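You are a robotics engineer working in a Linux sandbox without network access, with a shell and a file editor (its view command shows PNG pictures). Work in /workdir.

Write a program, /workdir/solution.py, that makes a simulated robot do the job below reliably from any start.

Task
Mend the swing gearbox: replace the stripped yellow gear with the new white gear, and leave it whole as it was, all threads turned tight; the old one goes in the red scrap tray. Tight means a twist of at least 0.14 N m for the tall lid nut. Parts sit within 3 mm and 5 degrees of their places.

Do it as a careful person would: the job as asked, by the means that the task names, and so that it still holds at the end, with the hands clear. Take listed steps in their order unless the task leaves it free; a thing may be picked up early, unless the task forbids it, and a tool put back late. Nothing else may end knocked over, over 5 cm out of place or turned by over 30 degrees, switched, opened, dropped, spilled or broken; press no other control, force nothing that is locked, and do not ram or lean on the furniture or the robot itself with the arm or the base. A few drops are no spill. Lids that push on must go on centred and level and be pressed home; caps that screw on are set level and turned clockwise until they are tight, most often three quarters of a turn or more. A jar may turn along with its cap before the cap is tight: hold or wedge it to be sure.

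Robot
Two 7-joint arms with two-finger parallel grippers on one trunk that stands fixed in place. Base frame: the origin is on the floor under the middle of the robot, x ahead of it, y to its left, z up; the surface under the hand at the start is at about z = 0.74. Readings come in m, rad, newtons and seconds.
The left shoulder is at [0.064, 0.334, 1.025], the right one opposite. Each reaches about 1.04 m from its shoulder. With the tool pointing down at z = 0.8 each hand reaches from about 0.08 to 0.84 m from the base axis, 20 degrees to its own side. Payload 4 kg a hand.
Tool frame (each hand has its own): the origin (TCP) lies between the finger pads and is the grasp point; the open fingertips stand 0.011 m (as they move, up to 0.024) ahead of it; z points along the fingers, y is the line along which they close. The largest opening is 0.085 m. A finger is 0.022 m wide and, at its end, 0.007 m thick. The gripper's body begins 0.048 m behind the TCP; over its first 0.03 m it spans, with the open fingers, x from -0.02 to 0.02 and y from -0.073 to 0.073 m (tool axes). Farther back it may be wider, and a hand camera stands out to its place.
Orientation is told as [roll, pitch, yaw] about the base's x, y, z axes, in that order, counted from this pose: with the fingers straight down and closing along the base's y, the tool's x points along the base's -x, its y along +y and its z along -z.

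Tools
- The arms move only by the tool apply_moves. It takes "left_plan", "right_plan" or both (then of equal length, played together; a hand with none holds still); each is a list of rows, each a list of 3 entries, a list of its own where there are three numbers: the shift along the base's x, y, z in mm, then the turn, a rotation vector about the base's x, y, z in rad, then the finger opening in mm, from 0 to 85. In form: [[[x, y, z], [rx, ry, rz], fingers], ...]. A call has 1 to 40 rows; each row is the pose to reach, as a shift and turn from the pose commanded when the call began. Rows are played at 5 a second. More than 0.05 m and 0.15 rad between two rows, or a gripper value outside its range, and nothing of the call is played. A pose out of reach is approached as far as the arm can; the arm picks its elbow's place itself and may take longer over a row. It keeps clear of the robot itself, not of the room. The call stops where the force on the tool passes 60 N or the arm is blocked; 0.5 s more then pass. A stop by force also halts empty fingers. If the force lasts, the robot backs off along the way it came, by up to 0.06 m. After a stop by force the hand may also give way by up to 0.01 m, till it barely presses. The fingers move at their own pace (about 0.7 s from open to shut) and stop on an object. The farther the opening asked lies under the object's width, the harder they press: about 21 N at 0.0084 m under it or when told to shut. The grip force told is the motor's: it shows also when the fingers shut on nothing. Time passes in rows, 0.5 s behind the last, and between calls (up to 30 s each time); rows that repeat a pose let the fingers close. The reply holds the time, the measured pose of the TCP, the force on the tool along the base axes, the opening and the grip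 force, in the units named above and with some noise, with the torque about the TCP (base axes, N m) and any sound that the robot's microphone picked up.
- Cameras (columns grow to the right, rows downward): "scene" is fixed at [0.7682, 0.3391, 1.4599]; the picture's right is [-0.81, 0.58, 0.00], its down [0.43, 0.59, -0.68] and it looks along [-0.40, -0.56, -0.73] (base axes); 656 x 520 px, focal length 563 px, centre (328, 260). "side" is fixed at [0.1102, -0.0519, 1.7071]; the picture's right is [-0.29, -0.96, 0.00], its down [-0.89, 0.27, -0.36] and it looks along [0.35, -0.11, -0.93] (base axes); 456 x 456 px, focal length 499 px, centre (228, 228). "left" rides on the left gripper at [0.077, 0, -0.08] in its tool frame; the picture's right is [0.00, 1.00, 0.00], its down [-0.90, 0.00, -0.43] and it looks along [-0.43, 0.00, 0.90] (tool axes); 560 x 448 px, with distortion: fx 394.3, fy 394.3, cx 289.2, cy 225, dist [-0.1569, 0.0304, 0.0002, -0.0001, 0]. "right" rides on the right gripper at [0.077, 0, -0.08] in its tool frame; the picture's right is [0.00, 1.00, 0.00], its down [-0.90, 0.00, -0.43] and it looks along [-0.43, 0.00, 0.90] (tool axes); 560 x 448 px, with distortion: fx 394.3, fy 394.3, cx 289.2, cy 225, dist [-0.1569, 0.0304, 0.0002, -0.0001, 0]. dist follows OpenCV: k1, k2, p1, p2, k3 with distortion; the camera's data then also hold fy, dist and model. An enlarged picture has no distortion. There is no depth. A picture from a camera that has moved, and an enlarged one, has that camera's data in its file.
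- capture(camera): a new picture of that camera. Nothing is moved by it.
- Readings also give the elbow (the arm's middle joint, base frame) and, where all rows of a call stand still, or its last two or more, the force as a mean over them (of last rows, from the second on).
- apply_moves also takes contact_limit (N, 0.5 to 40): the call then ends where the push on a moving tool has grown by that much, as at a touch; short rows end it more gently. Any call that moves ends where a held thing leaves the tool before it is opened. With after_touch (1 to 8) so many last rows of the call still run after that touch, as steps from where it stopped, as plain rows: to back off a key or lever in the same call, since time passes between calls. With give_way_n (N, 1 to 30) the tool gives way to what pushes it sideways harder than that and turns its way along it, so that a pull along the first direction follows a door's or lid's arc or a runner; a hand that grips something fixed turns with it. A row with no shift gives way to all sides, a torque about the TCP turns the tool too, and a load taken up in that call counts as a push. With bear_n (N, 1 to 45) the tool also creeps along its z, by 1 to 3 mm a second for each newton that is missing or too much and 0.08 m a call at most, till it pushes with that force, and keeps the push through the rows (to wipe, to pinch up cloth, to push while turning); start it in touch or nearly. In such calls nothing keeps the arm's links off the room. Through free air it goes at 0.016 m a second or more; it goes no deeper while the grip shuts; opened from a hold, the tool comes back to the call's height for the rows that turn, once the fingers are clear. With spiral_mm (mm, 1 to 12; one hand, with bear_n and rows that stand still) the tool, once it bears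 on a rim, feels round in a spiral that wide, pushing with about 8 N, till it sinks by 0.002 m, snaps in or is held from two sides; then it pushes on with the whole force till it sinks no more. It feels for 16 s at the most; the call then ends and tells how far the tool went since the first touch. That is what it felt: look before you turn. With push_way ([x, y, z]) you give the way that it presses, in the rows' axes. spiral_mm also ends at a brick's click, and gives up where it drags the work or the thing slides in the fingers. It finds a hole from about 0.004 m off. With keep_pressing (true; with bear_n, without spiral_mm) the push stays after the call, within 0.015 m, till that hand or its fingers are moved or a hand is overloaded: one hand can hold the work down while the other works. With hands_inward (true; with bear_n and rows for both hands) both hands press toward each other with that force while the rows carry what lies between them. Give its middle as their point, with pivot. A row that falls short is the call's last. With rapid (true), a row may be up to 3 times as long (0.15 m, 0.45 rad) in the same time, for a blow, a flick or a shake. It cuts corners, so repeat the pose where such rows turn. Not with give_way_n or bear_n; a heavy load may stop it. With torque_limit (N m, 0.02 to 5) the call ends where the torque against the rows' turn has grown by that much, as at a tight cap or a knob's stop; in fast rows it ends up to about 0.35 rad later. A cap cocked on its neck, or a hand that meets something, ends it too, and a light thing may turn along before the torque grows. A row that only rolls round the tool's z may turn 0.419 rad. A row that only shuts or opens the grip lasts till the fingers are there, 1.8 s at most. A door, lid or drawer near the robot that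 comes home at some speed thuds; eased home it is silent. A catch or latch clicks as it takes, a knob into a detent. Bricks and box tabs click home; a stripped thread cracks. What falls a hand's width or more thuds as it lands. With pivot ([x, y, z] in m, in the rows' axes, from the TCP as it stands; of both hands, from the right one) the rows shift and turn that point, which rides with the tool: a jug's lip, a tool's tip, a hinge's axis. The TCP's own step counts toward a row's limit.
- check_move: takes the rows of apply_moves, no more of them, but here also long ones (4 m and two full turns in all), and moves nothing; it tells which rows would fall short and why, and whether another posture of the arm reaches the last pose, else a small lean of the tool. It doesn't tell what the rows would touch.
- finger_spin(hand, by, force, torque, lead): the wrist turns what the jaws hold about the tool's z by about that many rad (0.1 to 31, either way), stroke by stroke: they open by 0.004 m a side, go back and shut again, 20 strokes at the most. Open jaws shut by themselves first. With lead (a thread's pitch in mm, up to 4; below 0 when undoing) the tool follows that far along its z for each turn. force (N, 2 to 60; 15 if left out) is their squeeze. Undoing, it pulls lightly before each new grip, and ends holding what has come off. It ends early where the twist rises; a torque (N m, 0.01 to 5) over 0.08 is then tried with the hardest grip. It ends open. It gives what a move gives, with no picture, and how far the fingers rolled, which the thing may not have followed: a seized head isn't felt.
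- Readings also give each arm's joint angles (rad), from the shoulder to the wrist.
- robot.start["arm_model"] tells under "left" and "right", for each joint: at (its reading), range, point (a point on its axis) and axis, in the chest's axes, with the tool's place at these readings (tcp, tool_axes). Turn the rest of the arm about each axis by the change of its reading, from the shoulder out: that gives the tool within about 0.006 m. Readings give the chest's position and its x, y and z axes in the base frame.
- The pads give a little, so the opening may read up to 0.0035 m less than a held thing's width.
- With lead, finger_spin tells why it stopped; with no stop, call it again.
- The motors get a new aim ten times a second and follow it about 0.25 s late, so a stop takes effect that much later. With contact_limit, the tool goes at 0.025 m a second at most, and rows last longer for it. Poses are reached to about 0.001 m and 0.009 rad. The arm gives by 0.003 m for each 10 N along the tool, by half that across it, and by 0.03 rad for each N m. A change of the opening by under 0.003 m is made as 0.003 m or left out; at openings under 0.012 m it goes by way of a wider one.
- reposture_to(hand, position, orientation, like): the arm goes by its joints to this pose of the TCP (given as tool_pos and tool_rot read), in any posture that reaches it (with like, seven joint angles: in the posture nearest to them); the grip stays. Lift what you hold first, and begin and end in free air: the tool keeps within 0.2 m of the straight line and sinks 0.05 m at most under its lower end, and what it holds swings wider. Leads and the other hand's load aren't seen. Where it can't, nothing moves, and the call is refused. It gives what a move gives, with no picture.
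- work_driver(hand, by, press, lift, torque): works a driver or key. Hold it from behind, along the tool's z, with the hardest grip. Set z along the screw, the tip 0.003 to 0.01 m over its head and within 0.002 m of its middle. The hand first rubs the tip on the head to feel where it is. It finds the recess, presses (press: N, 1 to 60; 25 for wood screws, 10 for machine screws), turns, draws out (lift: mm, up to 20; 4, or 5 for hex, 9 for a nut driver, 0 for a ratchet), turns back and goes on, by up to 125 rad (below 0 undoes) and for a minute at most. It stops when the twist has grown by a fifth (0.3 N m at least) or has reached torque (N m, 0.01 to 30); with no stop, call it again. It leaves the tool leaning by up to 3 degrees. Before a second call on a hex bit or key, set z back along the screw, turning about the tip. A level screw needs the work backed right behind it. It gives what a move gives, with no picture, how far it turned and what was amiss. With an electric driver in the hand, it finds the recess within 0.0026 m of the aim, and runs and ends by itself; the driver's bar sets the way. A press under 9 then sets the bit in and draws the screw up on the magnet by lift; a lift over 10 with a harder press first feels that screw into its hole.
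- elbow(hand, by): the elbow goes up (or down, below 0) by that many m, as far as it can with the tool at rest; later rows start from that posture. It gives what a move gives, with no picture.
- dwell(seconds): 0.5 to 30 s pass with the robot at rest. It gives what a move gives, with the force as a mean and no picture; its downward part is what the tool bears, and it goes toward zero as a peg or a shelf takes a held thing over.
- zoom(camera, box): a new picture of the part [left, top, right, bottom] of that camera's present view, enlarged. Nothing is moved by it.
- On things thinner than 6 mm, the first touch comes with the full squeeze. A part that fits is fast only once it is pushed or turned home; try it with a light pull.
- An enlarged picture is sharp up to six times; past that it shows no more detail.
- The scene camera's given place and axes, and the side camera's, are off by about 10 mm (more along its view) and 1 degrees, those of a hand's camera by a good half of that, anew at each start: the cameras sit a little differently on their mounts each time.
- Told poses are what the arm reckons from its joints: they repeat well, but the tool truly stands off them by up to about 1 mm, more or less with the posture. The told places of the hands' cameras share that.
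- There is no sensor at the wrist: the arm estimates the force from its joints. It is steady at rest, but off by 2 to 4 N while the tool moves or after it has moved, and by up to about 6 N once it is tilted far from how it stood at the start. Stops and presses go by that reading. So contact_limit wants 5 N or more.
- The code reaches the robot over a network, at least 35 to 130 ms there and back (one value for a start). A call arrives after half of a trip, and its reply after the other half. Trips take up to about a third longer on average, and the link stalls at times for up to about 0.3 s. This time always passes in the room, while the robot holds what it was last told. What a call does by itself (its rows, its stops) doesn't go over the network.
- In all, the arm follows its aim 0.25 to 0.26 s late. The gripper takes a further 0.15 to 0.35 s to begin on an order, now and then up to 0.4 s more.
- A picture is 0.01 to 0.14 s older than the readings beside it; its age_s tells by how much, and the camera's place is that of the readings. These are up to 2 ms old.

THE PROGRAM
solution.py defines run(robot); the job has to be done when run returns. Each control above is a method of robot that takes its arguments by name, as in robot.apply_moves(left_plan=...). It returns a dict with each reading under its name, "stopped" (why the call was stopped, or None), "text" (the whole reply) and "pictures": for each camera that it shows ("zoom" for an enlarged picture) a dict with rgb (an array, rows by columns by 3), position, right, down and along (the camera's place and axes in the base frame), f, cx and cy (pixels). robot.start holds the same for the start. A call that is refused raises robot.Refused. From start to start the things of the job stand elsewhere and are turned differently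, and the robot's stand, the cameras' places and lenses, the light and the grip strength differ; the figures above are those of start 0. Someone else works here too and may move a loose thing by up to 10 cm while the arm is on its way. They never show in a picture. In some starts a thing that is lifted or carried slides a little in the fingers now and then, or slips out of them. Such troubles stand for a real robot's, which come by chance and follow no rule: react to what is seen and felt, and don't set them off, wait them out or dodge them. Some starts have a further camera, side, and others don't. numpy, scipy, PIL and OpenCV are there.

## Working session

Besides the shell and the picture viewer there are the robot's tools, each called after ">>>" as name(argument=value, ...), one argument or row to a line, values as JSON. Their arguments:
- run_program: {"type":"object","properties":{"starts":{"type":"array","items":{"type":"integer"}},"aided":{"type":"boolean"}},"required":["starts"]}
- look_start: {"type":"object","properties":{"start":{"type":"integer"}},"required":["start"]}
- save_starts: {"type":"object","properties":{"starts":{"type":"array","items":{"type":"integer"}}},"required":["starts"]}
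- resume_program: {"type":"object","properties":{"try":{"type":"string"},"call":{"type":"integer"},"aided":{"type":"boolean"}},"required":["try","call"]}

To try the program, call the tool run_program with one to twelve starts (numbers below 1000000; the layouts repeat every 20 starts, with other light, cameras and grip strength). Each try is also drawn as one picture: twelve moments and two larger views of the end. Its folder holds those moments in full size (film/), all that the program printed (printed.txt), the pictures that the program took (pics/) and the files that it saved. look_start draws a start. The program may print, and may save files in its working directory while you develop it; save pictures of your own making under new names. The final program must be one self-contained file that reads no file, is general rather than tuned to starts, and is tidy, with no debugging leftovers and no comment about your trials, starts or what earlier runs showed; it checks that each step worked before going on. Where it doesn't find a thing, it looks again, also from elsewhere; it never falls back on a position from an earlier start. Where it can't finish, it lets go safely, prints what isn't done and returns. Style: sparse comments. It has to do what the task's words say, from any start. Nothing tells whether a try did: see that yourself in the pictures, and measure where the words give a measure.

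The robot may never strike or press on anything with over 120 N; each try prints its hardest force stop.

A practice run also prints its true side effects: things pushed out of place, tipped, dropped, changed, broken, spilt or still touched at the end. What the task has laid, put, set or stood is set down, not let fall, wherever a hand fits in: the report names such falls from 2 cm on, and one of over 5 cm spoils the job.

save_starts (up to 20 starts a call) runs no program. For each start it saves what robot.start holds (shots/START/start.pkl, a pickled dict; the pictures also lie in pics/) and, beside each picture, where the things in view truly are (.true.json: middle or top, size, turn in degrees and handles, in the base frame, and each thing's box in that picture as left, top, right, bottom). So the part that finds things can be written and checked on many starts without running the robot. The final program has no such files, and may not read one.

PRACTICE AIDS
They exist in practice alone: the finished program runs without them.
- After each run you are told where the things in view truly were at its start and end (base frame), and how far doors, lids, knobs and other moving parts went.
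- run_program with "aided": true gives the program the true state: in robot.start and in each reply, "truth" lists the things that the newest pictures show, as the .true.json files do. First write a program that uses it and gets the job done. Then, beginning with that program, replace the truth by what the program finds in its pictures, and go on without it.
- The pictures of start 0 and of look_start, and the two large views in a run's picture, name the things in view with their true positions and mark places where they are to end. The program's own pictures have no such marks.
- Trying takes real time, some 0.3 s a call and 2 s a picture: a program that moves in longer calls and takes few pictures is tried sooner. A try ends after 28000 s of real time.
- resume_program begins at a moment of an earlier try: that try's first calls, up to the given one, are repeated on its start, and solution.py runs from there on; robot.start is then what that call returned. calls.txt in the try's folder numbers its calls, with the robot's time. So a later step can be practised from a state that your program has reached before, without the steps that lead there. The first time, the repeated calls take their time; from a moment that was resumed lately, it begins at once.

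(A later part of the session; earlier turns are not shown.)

View /tmp/m.png

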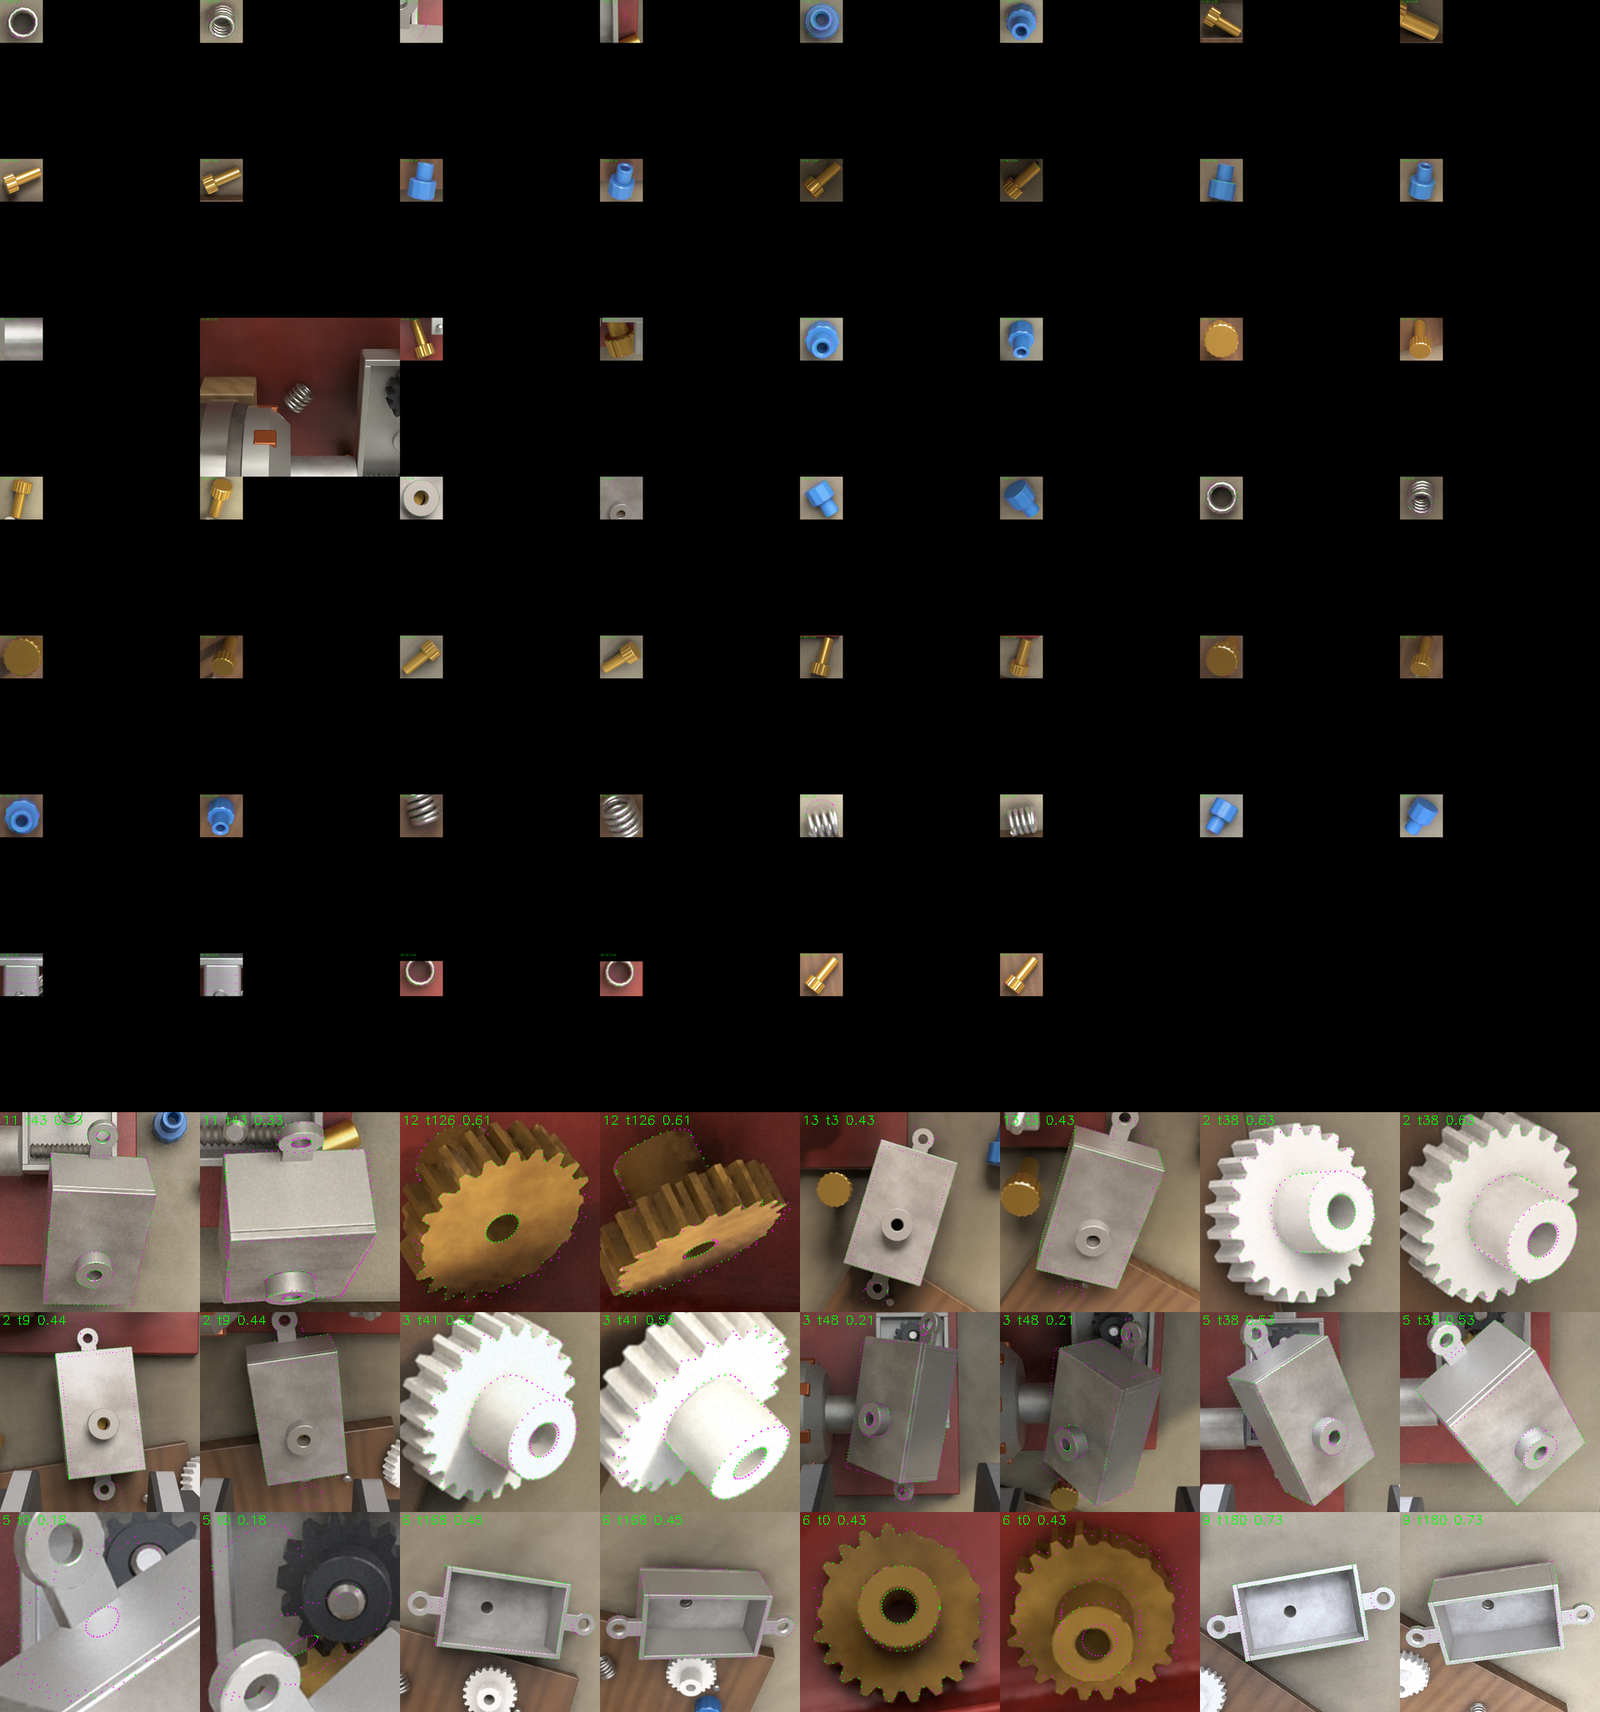

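```bash
cd /workdir; ls; ls src dev; wc -l src/*; cat dev/build.sh; cat src/a_core.py
```

```text
__pycache__
dev
pics
runs
shots
solution.py
src
start0
dev:
build.sh
drops.py
ds.py
fix.pkl
fix2.pkl
lg.sh
mk.sh
mont.py
show.py
t1.py
t10.py
t11.py
t12.py
t13.py
t14.py
t15.py
t16.py
t17.py
t2.py
t3.py
t4.py
t5.py
t6.py
t7.py
t8.py
t9.py
truth.py
vis.py
vw.py
x_drop.py
x_tight.py
xlib.py

src:
a_core.py
b_models.py
c_find.py
d_hand.py
e_job.py
z_dev.py
  333 src/a_core.py
  132 src/b_models.py
  129 src/c_find.py
  130 src/d_hand.py
  364 src/e_job.py
   80 src/z_dev.py
 1168 total
#!/bin/bash
cd /workdir
if [ "$1" = final ]; then cat src/[a-e]_*.py > solution.py; else cat src/[a-e]_*.py src/z_dev.py $1 > solution.py; fi
python3 -m py_compile solution.py && wc -l solution.py
"""Replace the stripped gear of the swing gearbox with the right arm and its hand camera.

Lengths are in mm, poses are 4 x 4 matrices in the base frame.
"""
from collections import namedtuple

import cv2
import numpy as np
from scipy.optimize import least_squares
from scipy.spatial.transform import Rotation

PI = np.pi
UP = np.array([0.0, 0.0, 1.0])


class Trouble(Exception):
    """A step did not work and could not be put right."""


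# ---------------------------------------------------------------- poses

def pose(place=(0, 0, 0), turn=(0, 0, 0)):
    T = np.eye(4)
    T[:3, :3] = Rotation.from_rotvec(turn).as_matrix()
    T[:3, 3] = place
    return T


def spun(angle):
    return pose(turn=UP * angle)


def raised(T, height):
    return pose(UP * height) @ T


def placed(T, place):
    return pose(np.asarray(place) - T[:3, 3]) @ T


def inverse(T):
    return np.linalg.inv(T)


def mapped(T, points):
    return np.asarray(points, float) @ T[:3, :3].T + T[:3, 3]


def rotvec(T):
    return Rotation.from_matrix(T[:3, :3]).as_rotvec()


def heading(T):
    return np.arctan2(T[1, 0] - T[0, 1], T[0, 0] + T[1, 1])


def lean(T):
    return np.arccos(np.clip(T[2, 2], -1, 1))


def gap(A, B):
    return np.linalg.norm(A[:3, 3] - B[:3, 3])


def wrap(angle, period=2 * PI):
    return (angle + period / 2) % period - period / 2


def level(angle):
    return np.array([np.cos(angle), np.sin(angle), 0.0])


# ---------------------------------------------------------------- shapes

# Styles: 'sharp' shows all edges, 'round' rims and silhouettes, 'line' a flat outline, 'mask' only hides.
Prism = namedtuple('Prism', 'corners z0 z1 style')


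def disc(radius, z0, z1, x=0.0, y=0.0, style='round', sides=32):
    angles = np.arange(sides) * 2 * PI / sides
    return Prism(np.c_[np.cos(angles), np.sin(angles)] * radius + [x, y], z0, z1, style)


def ring(radius, z, x=0.0, y=0.0):
    return disc(radius, z, z, x, y, 'line')


def block(x0, x1, y0, y1, z0, z1, style='sharp'):
    return Prism(np.array([[x0, y0], [x1, y0], [x1, y1], [x0, y1]], float), z0, z1, style)


def shifted(prisms, x, y, z):
    return [Prism(p.corners + [x, y], p.z0 + z, p.z1 + z, p.style) for p in prisms]


class Shape:
    """A union of convex prisms along z, sampled along its edges."""

    def __init__(self, prisms, step=1.0):
        self.prisms, self.hulls, rows = prisms, [], []

        def sample(a, b, faces=np.zeros(6)):
            length = np.linalg.norm(b - a)
            count = max(1, int(length / step + 0.37))
            rows.extend(np.r_[a + (b - a) * (i + 0.5) / count, (b - a) / length, faces] for i in range(count))

        for corners, z0, z1, style in prisms:
            sides = np.roll(corners, -1, axis=0) - corners
            normals = np.c_[sides[:, 1], -sides[:, 0], np.zeros(len(sides))] / np.hypot(*sides.T)[:, None]
            if style != 'line':
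                self.hulls.append((np.vstack([normals, UP, -UP]), np.r_[(normals[:, :2] * corners).sum(1), z1, -z0]))
            for i, corner in enumerate(corners if style != 'mask' else []):
                for z in {z0, z1}:
                    sample(np.r_[corner, z], np.r_[corner + sides[i], z])
                if style != 'line':
                    sample(np.r_[corner, z0], np.r_[corner, z1], np.r_[normals[i - 1], normals[i]] * (style == 'round'))
        self.points, self.tangents, self.before, self.after = np.split(np.reshape(rows, (-1, 12)), 4, axis=1)

    def hides(self, points, eye):
        hidden = np.zeros(len(points), bool)
        for normals, offsets in self.hulls:
            outside = points @ normals.T - offsets + 0.15
            rate = (eye - points) @ normals.T + 1e-9
            crossing = -outside / rate
            hidden |= np.where(rate < 0, crossing, 0).max(1).clip(0) < np.where(rate > 0, crossing, 1).min(1).clip(None, 1)
        return hidden

    def distance(self, points):
        return min((points @ normals.T - offsets).max(1).min(initial=np.inf) for normals, offsets in self.hulls)

    def seen_from(self, eye):
        sight = eye - self.points
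        index = np.flatnonzero((sight * self.before).sum(1) * (sight * self.after).sum(1) <= 0)
        return index[~self.hides(self.points[index], eye)]


def tip_reach(opening):
    """How far the fingertips stand ahead of the TCP."""
    return np.interp(opening, [0, 20, 40, 62, 85], [24.3, 23.5, 21.5, 17.5, 11.0])


def paired(boxes, style):
    return [block(-x, x, *sorted((side * y0, side * y1)), z0, z1, style)
            for x, y0, y1, z0, z1 in boxes for side in (-1, 1)]


def finger_mask(opening):
    half, tip = opening / 2, -tip_reach(opening)
    return Shape(paired([(12, half - 0.3, half + 9, tip - 1, tip + 42), (15, half + 5, half + 16, tip + 6, tip + 42),
                         (21, half - 4, half + 45, tip + 36, 70)], 'mask'))


def gripper(opening):
    """The room that the gripper takes on its way in along its axis."""
    half, tip = opening / 2, -tip_reach(opening)
    fingers = paired([(11, half, half + 7.5, tip, 50), (14, half + 5, half + 15, tip + 16, 50),
                      (20, half, min(half + 42, 73), tip + 38, 78)], 'sharp')
    body = [disc(42, 72, 330, sides=8), block(-100, -30, -17, 17, 72, 115), block(-80, -30, -48, 48, 118, 160),
            block(30, 58, -24, 24, 80, 130)]
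    return Shape(fingers + body, 5)


# ---------------------------------------------------------------- pictures

def told_camera(picture):
    u, _, vt = np.linalg.svd(np.array([picture['right'], picture['down'], picture['along']]).T)
    T = pose(np.array(picture['position']) * 1000)
    T[:3, :3] = u @ vt
    return T


class View:
    """A picture of the hand camera. `fix` is the error of the camera's mount, `screens` what hides the scene."""

    def __init__(self, picture, fix, screens=()):
        self.rgb = np.asarray(picture['rgb'], np.float32)
        self.smooth = cv2.GaussianBlur(self.rgb, (0, 0), 0.8)
        self.focal, self.centre = picture['f'], np.array([picture['cx'], picture['cy']])
        self.lens = np.array(picture.get('dist', np.zeros(5)), float)
        self.told, self.fix, self.screens = told_camera(picture), fix, list(screens)

    @property
    def camera(self):
        return self.told @ self.fix

    @property
    def eye(self):
        return self.camera[:3, 3]

    def pixels(self, local):
        x, y = (local[..., :2] / local[..., 2:].clip(1)).clip(-1.5, 1.5).T
        k1, k2, p1, p2, k3 = self.lens
        r2 = x * x + y * y
        gain = 1 + r2 * (k1 + r2 * (k2 + r2 * k3))
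        return self.centre + self.focal * np.array([x * gain + 2 * p1 * x * y + p2 * (r2 + 2 * x * x),
                                                    y * gain + p1 * (r2 + 2 * y * y) + 2 * p2 * x * y]).T

    def project(self, points):
        return self.pixels(mapped(inverse(self.camera), points))

    def inside(self, uv):
        return ((uv > 4) & (uv < np.array(self.rgb.shape[1::-1]) - 5)).all(-1)

    def clear(self, points, others=()):
        free = self.inside(self.project(points))
        for shape, T in self.screens + list(others):
            index, back = np.flatnonzero(free), inverse(T)
            free[index] = ~shape.hides(mapped(back, points[index]), mapped(back, self.eye))
        return free

    def scale(self, point):
        return self.focal / np.linalg.norm(point - self.eye)

    def onto(self, points, z):
        """Where the lines of sight through these points meet the level z."""
        return self.eye + (points - self.eye) * (z - self.eye[2]) / (points[..., 2:] - self.eye[2])

    def read(self, uv, image=None):
        uv = uv.astype(np.float32)
        return cv2.remap(self.smooth if image is None else image, uv[..., 0], uv[..., 1], cv2.INTER_CUBIC,
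                         borderMode=cv2.BORDER_REPLICATE)

    def plan(self, centre, cells, cell):
        """The picture redrawn on a level grid round `centre`, the grid, and where it is in view."""
        steps = np.arange(-cells, cells + 1) * cell
        grid = centre + np.dstack([*np.meshgrid(steps, steps), np.zeros((len(steps),) * 2)])
        uv = self.project(grid)
        image = cv2.GaussianBlur(self.rgb, (0, 0), max(0.6, 0.5 * cell * self.scale(centre)))
        return self.read(uv, image), grid, self.inside(uv)

    def edges(self, shape, T, others=()):
        """Visible edge points in the shape's frame, with their pixels and normals in the picture."""
        index = shape.seen_from(mapped(inverse(T), self.eye))
        index = index[self.clear(mapped(T, shape.points[index]), others)]
        points = shape.points[index]
        uv = self.project(mapped(T, points))
        along = self.project(mapped(T, points + 0.1 * shape.tangents[index])) - uv
        return points, uv, along[:, ::-1] * [1, -1] / (np.hypot(*along.T)[:, None] + 1e-9)

    def nearest_edges(self, uv, normals, reach):
        """Offsets along the normals to the likeliest edges, and their contrast."""
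        steps = np.arange(-reach - 1, reach + 1.01, 0.5)
        lines = uv[:, None] + steps[:, None] * normals[:, None]
        along = normals[:, None, ::-1] * [1.2, -1.2]
        profile = (self.read(lines - along) + self.read(lines) + self.read(lines + along)) / 3
        slope = np.linalg.norm(profile[:, 2:] - profile[:, :-2], axis=2)
        low, mid, high, steps = slope[:, :-2], slope[:, 1:-1], slope[:, 2:], steps[2:-2]
        peaks = (mid >= low) & (mid > high)
        best = np.arange(len(uv)), np.argmax(peaks * np.sqrt(mid) * np.exp(-1.4 * (steps / reach) ** 2), axis=1)
        curve = np.minimum(low[best] - 2 * mid[best] + high[best], -1e-6)
        return steps[best[1]] + 0.25 * np.clip((low[best] - high[best]) / curve, -1, 1), mid[best] * peaks[best]


def directions(image, floor=3.0):
    """Edge direction at doubled angle, near unit length wherever there is a distinct edge."""
    gx, gy = (np.atleast_3d(cv2.Sobel(image, cv2.CV_32F, *order, scale=1 / 8)) for order in ((1, 0), (0, 1)))
    xx, yy, xy = (gx * gx).sum(2), (gy * gy).sum(2), (gx * gy).sum(2)
    return np.dstack([xx - yy, 2 * xy]) / (xx + yy + floor ** 2 + 3 * np.median(xx + yy))[..., None]


def doubled(normals):
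    angle = 2 * np.arctan2(normals[:, 1], normals[:, 0])
    return np.c_[np.cos(angle), np.sin(angle)].astype(np.float32)


def scan(shape, poses, views, reach, cell, tint=None):
    """Slide each pose sideways by up to `reach` to where its edges match best; best poses first."""
    centre = np.mean([mapped(T, shape.points.mean(0)) for T in poses], axis=0)
    slide = int(reach / cell)
    scores = np.zeros((len(poses), 2 * slide + 1, 2 * slide + 1), np.float32)
    for view in views:
        outlines = []
        for T in poses:
            index = shape.seen_from(mapped(inverse(T), view.eye))
            points = view.onto(mapped(T, shape.points[index]), centre[2])
            along = view.onto(mapped(T, shape.points[index] + 0.1 * shape.tangents[index]), centre[2]) - points
            outlines.append((np.rint((points - centre)[:, :2] / cell).astype(int), -doubled(along)))
        half = max(np.abs(cells).max() for cells, _ in outlines)
        image, _, seen = view.plan(centre, half + slide, cell)
        field = cv2.GaussianBlur(directions(tint(image) if tint else image) * seen[..., None], (0, 0), 0.8)
        for score, (cells, weights) in zip(scores, outlines):
            template = np.zeros((2 * half + 1, 2 * half + 1, 2), np.float32)
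            np.add.at(template, tuple(cells.T[::-1] + half), weights / len(cells))
            score += cv2.matchTemplate(field, template, cv2.TM_CCORR)
    found = []
    for i in np.argsort(-scores.max((1, 2))):
        row, column = np.unravel_index(scores[i].argmax(), scores[i].shape)
        found.append(pose(np.array([column - slide, row - slide, 0]) * cell) @ poses[i])
    return found


Match = namedtuple('Match', 'pose score')
NO_MATCH = Match(None, 0.0)


def fit(shape, start, views, slack, reaches=(2, 1.2, 0.8, 0.5, 0.4), others=(), axes=np.eye(4), mount_slack=None):
    """Refine a pose on the edges in the views; the score is the share of edges that were found.

    `slack` tells how far the pose may stray along and about `axes` (in the shape's frame). With
    `mount_slack` the views' common mount error is refined too.
    """
    spread = np.r_[slack, () if mount_slack is None else mount_slack]
    x, first_fix, tiny = np.zeros(len(spread)), views[0].fix, 1e-4
    nudges = [pose(step[:3], step[3:]) for step in np.eye(6) * tiny]
    T, back = start, inverse(axes)
    for reach in np.repeat(reaches, 2):
        system, pull, found, total = np.diag(spread ** -2.0), -x / spread ** 2, 0.0, 0
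        for view in views:
            points, uv, normals = view.edges(shape, T, others)
            if len(points) < 8:
                continue
            scale = view.scale(mapped(T, points.mean(0)))
            span = max(2.0, reach * scale)
            offsets, contrast = view.nearest_edges(uv, normals, span)
            distinct = np.clip((contrast - 3) / 6, 0, 1)
            weights = distinct / (1 + (offsets / (0.35 * span)) ** 2) ** 2
            chain = inverse(view.camera) @ T
            chains = [chain @ axes @ N @ back for N in nudges] + [inverse(N) @ chain for N in nudges[:len(x) - 6]]
            J = np.array([((view.pixels(mapped(C, points)) - uv) * normals).sum(1) for C in chains]) / tiny
            weighted = J * weights * 40 / len(points) / (0.15 * span) ** 2
            system += weighted @ J.T
            pull += weighted @ offsets
            found += (distinct * (np.abs(offsets) < 0.4 * span)).sum()
            total += len(points)
        x += np.linalg.solve(system, pull)
        T = start @ axes @ pose(x[:3], x[3:6]) @ back
        for view in views if len(x) > 6 else ():
            view.fix = first_fix @ pose(x[6:9], x[9:])
    return Match(T, found / max(total, 0.1 * len(shape.points), 1))


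def best(matches):
    return max(matches, key=lambda match: match.score, default=NO_MATCH)
```

```bash
cd /workdir; cat src/b_models.py; cat src/c_find.py
```

```text
# ---------------------------------------------------------------- the things of the job
# A part's origin is the middle of its underside, the gearbox's is the foot of its shaft's axis.

TABLE = 740.0
TOOTH = 2 * PI / 22
PITCH, THREAD = 0.8, 3.5
LEAD = PITCH / (2 * PI)
STUDS = (42.0, -56.0)
SHAFT_TOP, STUD_TOP, BOARD_TOP, PEG_TOP = 110.8, 73.5, 12.0, 20.0
PEG_PLACES = ((62, 42), (62, -42), (-62, 34), (-62, -34), (62, 0))

FLANK = np.array([[14.88, -1.5], [17.15, -0.65], [17.15, 0.65], [14.88, 1.5]])
TEETH = np.vstack([FLANK @ spun(k * TOOTH)[:2, :2].T for k in range(22)])
GEAR = Shape([Prism(TEETH, 8, 8, 'line'), disc(15, 0, 8, style='mask'), disc(7.5, 8, 20), ring(3.19, 20)], 1.5)
KNOB = Shape([disc(5.5, 0, 13.5), disc(9.75, 13.5, 24.8), ring(3.1, 0)])
NUT = Shape([disc(5.47, 0.6, 28.5), disc(10, 28.5, 39, style='mask'), disc(9, 39, 40.3, style='mask'), ring(9.2, 40.5)])
SPRING = Shape([disc(6.12, 3.3, 13.3), ring(4.22, 13.5)])
LID = Shape([block(-22.9, 22.9, -44, 29.8, 0, 30), disc(9, 30, 36.9), ring(3.65, 36.9), block(-20.3, 20.3, -41.3, 27.3, 0, 0, 'line')]
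            + [prism for y in STUDS for prism in (disc(7.1, 0, 3, 0, y, sides=16), ring(3, 3, 0, y))], 2)
FALLEN_GEAR = Shape([Prism(TEETH, 0, 0, 'line'), ring(3.19, 0), *GEAR.prisms[1:]], 1.5)
FALLEN_NUT = Shape([disc(5.47, 0.6, 28.5), disc(9.7, 28.5, 39.7), ring(2.5, 0.6)])
FALLEN_SPRING = Shape([disc(6, 0.6, 12.8, sides=16), *(ring(6.05, z) for z in (3.6, 6.7, 9.8))])

STAND = [block(-36, 133.9, -71.9, 78, 0, 7.9), block(-23, 23, -44, 30, 8, 58, 'mask'),
         block(42, 140, -24, 62, 8, 112, 'mask'), block(20, 50, 6, 30, 55, 85, 'mask')]
GEARBOX = Shape([STAND[0], *STAND[2:], block(-23, 23, -44, 30, 8, 49, 'mask'), disc(3.05, 58, SHAFT_TOP),
                 block(-23, 23, -44, 30, 58.4, 58.4, 'line'), block(-20.3, 20.3, -41.3, 27.3, 58.4, 58.4, 'line'),
                 block(-23, -20.4, -44, 30, 48, 58.3, 'mask'), block(20.4, 23, -44, 30, 48, 58.3, 'mask'),
                 block(-23, 23, -44, -41.4, 48, 58.3, 'mask'), block(-23, 23, 27.4, 30, 48, 58.3, 'mask'),
                 block(-6, 6, 30, 48.4, 50, 58), block(-6, 6, -63, -44, 50, 58), disc(7, 52, 70, 0, -27.3, 'mask'),
                 block(-20, 20, 14, 27, 48, 58, 'mask')]
                + [disc(2.47, 58, STUD_TOP, 0, y, sides=16) for y in STUDS], 2)
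WHOLE_GEARBOX = Shape(STAND + shifted(LID.prisms[:2], 0, 0, 58) + shifted(KNOB.prisms, 0, 0, 99)
                      + [prism for y in STUDS for prism in (*shifted(NUT.prisms, 0, y, 62), disc(6.5, 8, 61, 0, y, 'mask'))], 2.5)
PEGS = Shape([disc(2.0 if x > 0 else 2.26, BOARD_TOP, PEG_TOP, x, y, sides=16) for x, y in PEG_PLACES])
BOARD = Shape([block(-94.9, 94.9, -64.9, 64.9, 1.1, BOARD_TOP)] + PEGS.prisms, 4)
TRAY = Shape([block(-65, 65, -50, 50, 28, 28, 'line'), block(-65, 65, -50, 50, 0, 4, 'mask')]
             + [block(*side, 0, 28, 'mask')
                for side in ((-65, -62, -50, 50), (62, 65, -50, 50), (-65, 65, -50, -47), (-65, 65, 47, 50))], 3)


def blue(rgb):
    return rgb[..., 2] - rgb[..., 0]


def white(rgb):
    return 2 * rgb.min(-1) - rgb.max(-1)


def yellow(rgb):
    return rgb[..., 1] - rgb[..., 2]


def red(rgb):
    return 255 * (rgb[..., 0] - rgb[..., 1]) / (rgb[..., 0] + 10)


class Thing:
    def __init__(self, name, shape):
        self.name, self.shape = name, shape
        self.support, self.local = None, None

    @property
    def pose(self):
        return self.support.pose @ self.local if self.support else self.local

    def is_at(self, T):
        self.local = inverse(self.support.pose) @ T if self.support else T

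    def lay(self, support, T):
        self.support = support
        self.is_at(T)


# A way to grip a part: across this point, this wide, along this heading or (if None) any.
Pinch = namedtuple('Pinch', 'point width heading')


class Part(Thing):
    """A part that gets handled.

    `hold` is where the TCP grips it when it stands, `period` the turn after which it looks the same (None
    if round), `rests` the tilts, with the heights of its middle, at which it may come to lie.
    """

    def __init__(self, name, shapes, tint, size, hold, pinches, play, rests, period=None):
        super().__init__(name, shapes[0])
        self.shapes, self.tint, self.size, self.hold, self.period = shapes, tint, size, np.array(hold, float), period
        self.pinches, self.play = pinches, play
        self.height = round(shapes[0].points[:, 2].max())
        self.rests = [(0.0, self.height / 2), *rests]
        self.spin_slack = 0.05 if period else 1e-4
        self.seat = self.place = None

    def outline(self, T):
        return self.shapes[-1] if lean(T) > 1 else self.shapes[0]

    def spins(self, step):
        return np.arange(0, self.period - 0.01, step) if self.period else [0.0]

    @property
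    def middle(self):
        return mapped(self.pose, UP * self.height / 2)


def knob():
    return Part('knob', [KNOB], blue, 16, (0, 0, 35), [Pinch((0, 0, 19), 19.7, None)], 14, [(PI / 2, 9.7), (PI, 12.4)])


def nut():
    return Part('lid nut', [NUT, FALLEN_NUT], yellow, 16, (0, 0, 54), [Pinch((0, 0, 34), 19.8, None)], 11,
                [(1.42, 8.3), (PI, 20)])


def lid():
    return Part('lid', [LID], white, 40, (0, -7, 34), [Pinch((0, -7, 17), 45.9, PI / 2), Pinch((0, -7, 18), 73.8, 0)], 11,
                [(PI, 18.4), (PI / 2, 23), (0.75, 35)], 2 * PI)


def spring():
    return Part('spring', [SPRING, FALLEN_SPRING], blue, 9, (0, 0, 25), [Pinch((0, 0, 6.7), 14, None)], 11, [(PI / 2, 7)])


def gear(name, tint):
    return Part(name, [GEAR, FALLEN_GEAR], tint, 16, (0, 0, 33), [Pinch((0, 0, 14), 14.8, None), Pinch((0, 0, 4), 33.5, None)], 5,
                [(0.62, 17), (2.2, 11), (PI, 10)], TOOTH)


# Where a part goes: on what, how, over a post of which height, and with which heading of the hand.
Place = namedtuple('Place', 'support local post yaw')


# ---------------------------------------------------------------- finding things

def ground(view, z=TABLE):
    """Where the middle of the picture meets the level z."""
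    return view.onto(view.eye + view.camera[:3, 2], z)


def spots(views, tint, radius, z, others=()):
    """Places at the level z where a patch of about this radius stands out all round in a tint, strongest first."""
    found, cell = [], radius / 5
    around = np.rint([8 * level(k * PI / 8)[:2] for k in range(16)]).astype(int)
    for view in views:
        image, grid, seen = view.plan(ground(view, z), int(0.75 * (view.eye[2] - z) / cell), cell)
        surround = cv2.GaussianBlur(tint(image), (0, 0), 0.8)
        surround = np.percentile([np.roll(surround, shift, (0, 1)) for shift in around], 80, axis=0)
        patches = (cv2.GaussianBlur(tint(image), (0, 0), 2.2) - surround).astype(np.float32) * seen
        peaks = (patches == cv2.dilate(patches, np.ones((11, 11)))) & (patches > 5)
        free = view.clear(grid[peaks], others)
        found += zip(patches[peaks][free], grid[peaks][free])
    places = []
    for _, place in sorted(found, key=lambda spot: -spot[0]):
        if all(np.linalg.norm(place - known) > 2 * radius for known in places):
            places.append(place)
    return places


def share_seen(shape, T, view):
    return view.clear(mapped(T, shape.points)).mean()


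def find_gearbox(views):
    matches = []
    for view in views:
        for place in spots([view], blue, 10, TABLE + 124)[:2]:
            poses = [pose(place - UP * 124) @ spun(k * PI / 36) for k in range(72)]
            T = scan(WHOLE_GEARBOX, poses, [view], 12, 2)[0]
            T, score = fit(WHOLE_GEARBOX, T, [view], [8, 8, 12, 0.02, 0.02, 0.05], (4, 2.5, 1.5))
            matches.append(Match(T, score * share_seen(WHOLE_GEARBOX, T, view)))
    return best(matches)


def find_oblong(shape, views, shades, others):
    """Find a flat oblong thing on the table whose redness lies between the two `shades`."""
    matches = []
    for view in views:
        poses = [pose(ground(view)) @ spun(k * PI / 36) for k in range(36)]
        for T in scan(shape, poses, [view], 260, 4, red)[:6]:
            middle = mapped(T, [(x, y, 6) for x in (-35, 0, 35) for y in (-25, 0, 25)])
            shade = np.median(red(view.read(view.project(middle)[None])))
            if shades[0] < shade < shades[1] and view.clear(middle, others).mean() > 0.6:
                T, score = fit(shape, T, [view], [6, 6, 1, 0.003, 0.003, 0.06], (5, 3, 1.5), others)
                matches.append(Match(T, score * share_seen(shape, T, view)))
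    return best(matches)


def calibrate(views, rough):
    """Find the error of the camera's mount, and the gearbox's pose, from views all round the gearbox."""
    sightings = []
    for view in views:
        view.fix = np.eye(4)
        ahead = mapped(rough, UP * 90) - view.eye
        poses = [pose(ahead * push / np.linalg.norm(ahead)) @ rough @ spun(turn)
                 for push in (-16, -8, 0, 8, 16) for turn in (-0.04, 0, 0.04)]
        T, score = best(fit(WHOLE_GEARBOX, T, [view], [8, 8, 12, 0.02, 0.02, 0.05], (4, 2.5, 1.5, 0.8))
                        for T in scan(WHOLE_GEARBOX, poses, [view], 36, 1.5)[:2])
        if score > 0.5:
            sightings.append((view, T))
    if len(sightings) < 4:
        return NO_MATCH
    marks = WHOLE_GEARBOX.points[::25]

    def misfit(x):
        fix, T = pose(x[:3], x[3:6]), rough @ pose(x[6:9], x[9:])
        errors = [view.pixels(mapped(inverse(view.told @ fix) @ T, marks)) - view.project(mapped(seen, marks))
                  for view, seen in sightings]
        return np.r_[np.ravel(errors), x / [6, 6, 10, 0.015, 0.015, 0.015, 20, 20, 2, 0.003, 0.003, 0.1]]

    x = least_squares(misfit, np.zeros(12), loss='soft_l1', x_scale=[1, 1, 1, 0.01, 0.01, 0.01] * 2).x
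    for view in views:
        view.fix = pose(x[:3], x[3:6])
    return fit(WHOLE_GEARBOX, rough @ pose([x[6], x[7], 0], UP * x[11]), views, [3, 3, 1, 0.003, 0.003, 0.02],
               (2, 1.2, 0.8, 0.5), mount_slack=[3, 3, 3, 0.01, 0.01, 0.01])


def levels(point, view, others):
    """The heights of the broad faces on which a part seen at this point may rest."""
    tops = set()
    for shape, T in others:
        for prism in shape.prisms:
            local = mapped(inverse(T), view.onto(point, T[2, 3] + prism.z1 + 8))[:2]
            low, high = prism.corners.min(0), prism.corners.max(0)
            if prism.style != 'line' and min(high - low) > 25 and (local > low - 10).all() and (local < high + 10).all():
                tops.add(round(T[2, 3] + prism.z1))
    return tops


def find_part(part, point, views, others):
    """Find a loose part near a point of the first view, in any way that it may have come to lie."""
    middle, matches = pose(UP * part.height / 2), []
    reaches = np.geomspace(0.14 * part.size, 0.45, 4)
    for z in levels(point, views[0], others):
        for tilt, height in part.rests:
            slanted = 0 < tilt < 3
            place = pose(views[0].onto(point, z + height))
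            poses = [place @ spun(yaw) @ pose(turn=(tilt, 0, 0)) @ spun(spin) @ inverse(middle)
                     for yaw in (np.arange(30) * PI / 15 if slanted else [0])
                     for spin in part.spins(PI / 4 if slanted and part.size > 20 else 0.072)]
            shape = part.outline(poses[0])
            for start in scan(shape, poses, views[:1], part.size + 8, part.size / 25)[:2]:
                for slant, trust in [(0.12, 0.9)] + [(1e-3, 1.0)] * (not slanted):
                    slack = [part.size / 8] * 3 + [slant, slant, part.spin_slack]
                    T, score = fit(shape, start, views, slack, reaches, others, middle)
                    matches.append(Match(T, trust * score))
    return best(matches)


def follow(shape, T, views, others, reach):
    """Measure anew a thing that stands on the table and may have been shifted by up to `reach`."""
    slack = [2, 2, 0.05, 1e-4, 1e-4, 0.02]
    still = fit(shape, T, views, [0.4, 0.4, 0.05, 1e-4, 1e-4, 0.003], (1.2, 0.8, 0.5), others)
    match = fit(shape, T, views, slack, (2, 1.2, 0.8, 0.5), others)
    match = match if match.score > 1.15 * still.score else still
    if match.score > 0.5:
        return match
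    poses = scan(shape, [T @ spun(turn) for turn in np.arange(-6, 7) * 0.03], views[:1], reach, 1.5)
    moved = best(fit(shape, T, views, slack, (2, 1.2, 0.8, 0.5), others) for T in poses[:2])
    return moved if moved.score > 1.25 * match.score else match
```

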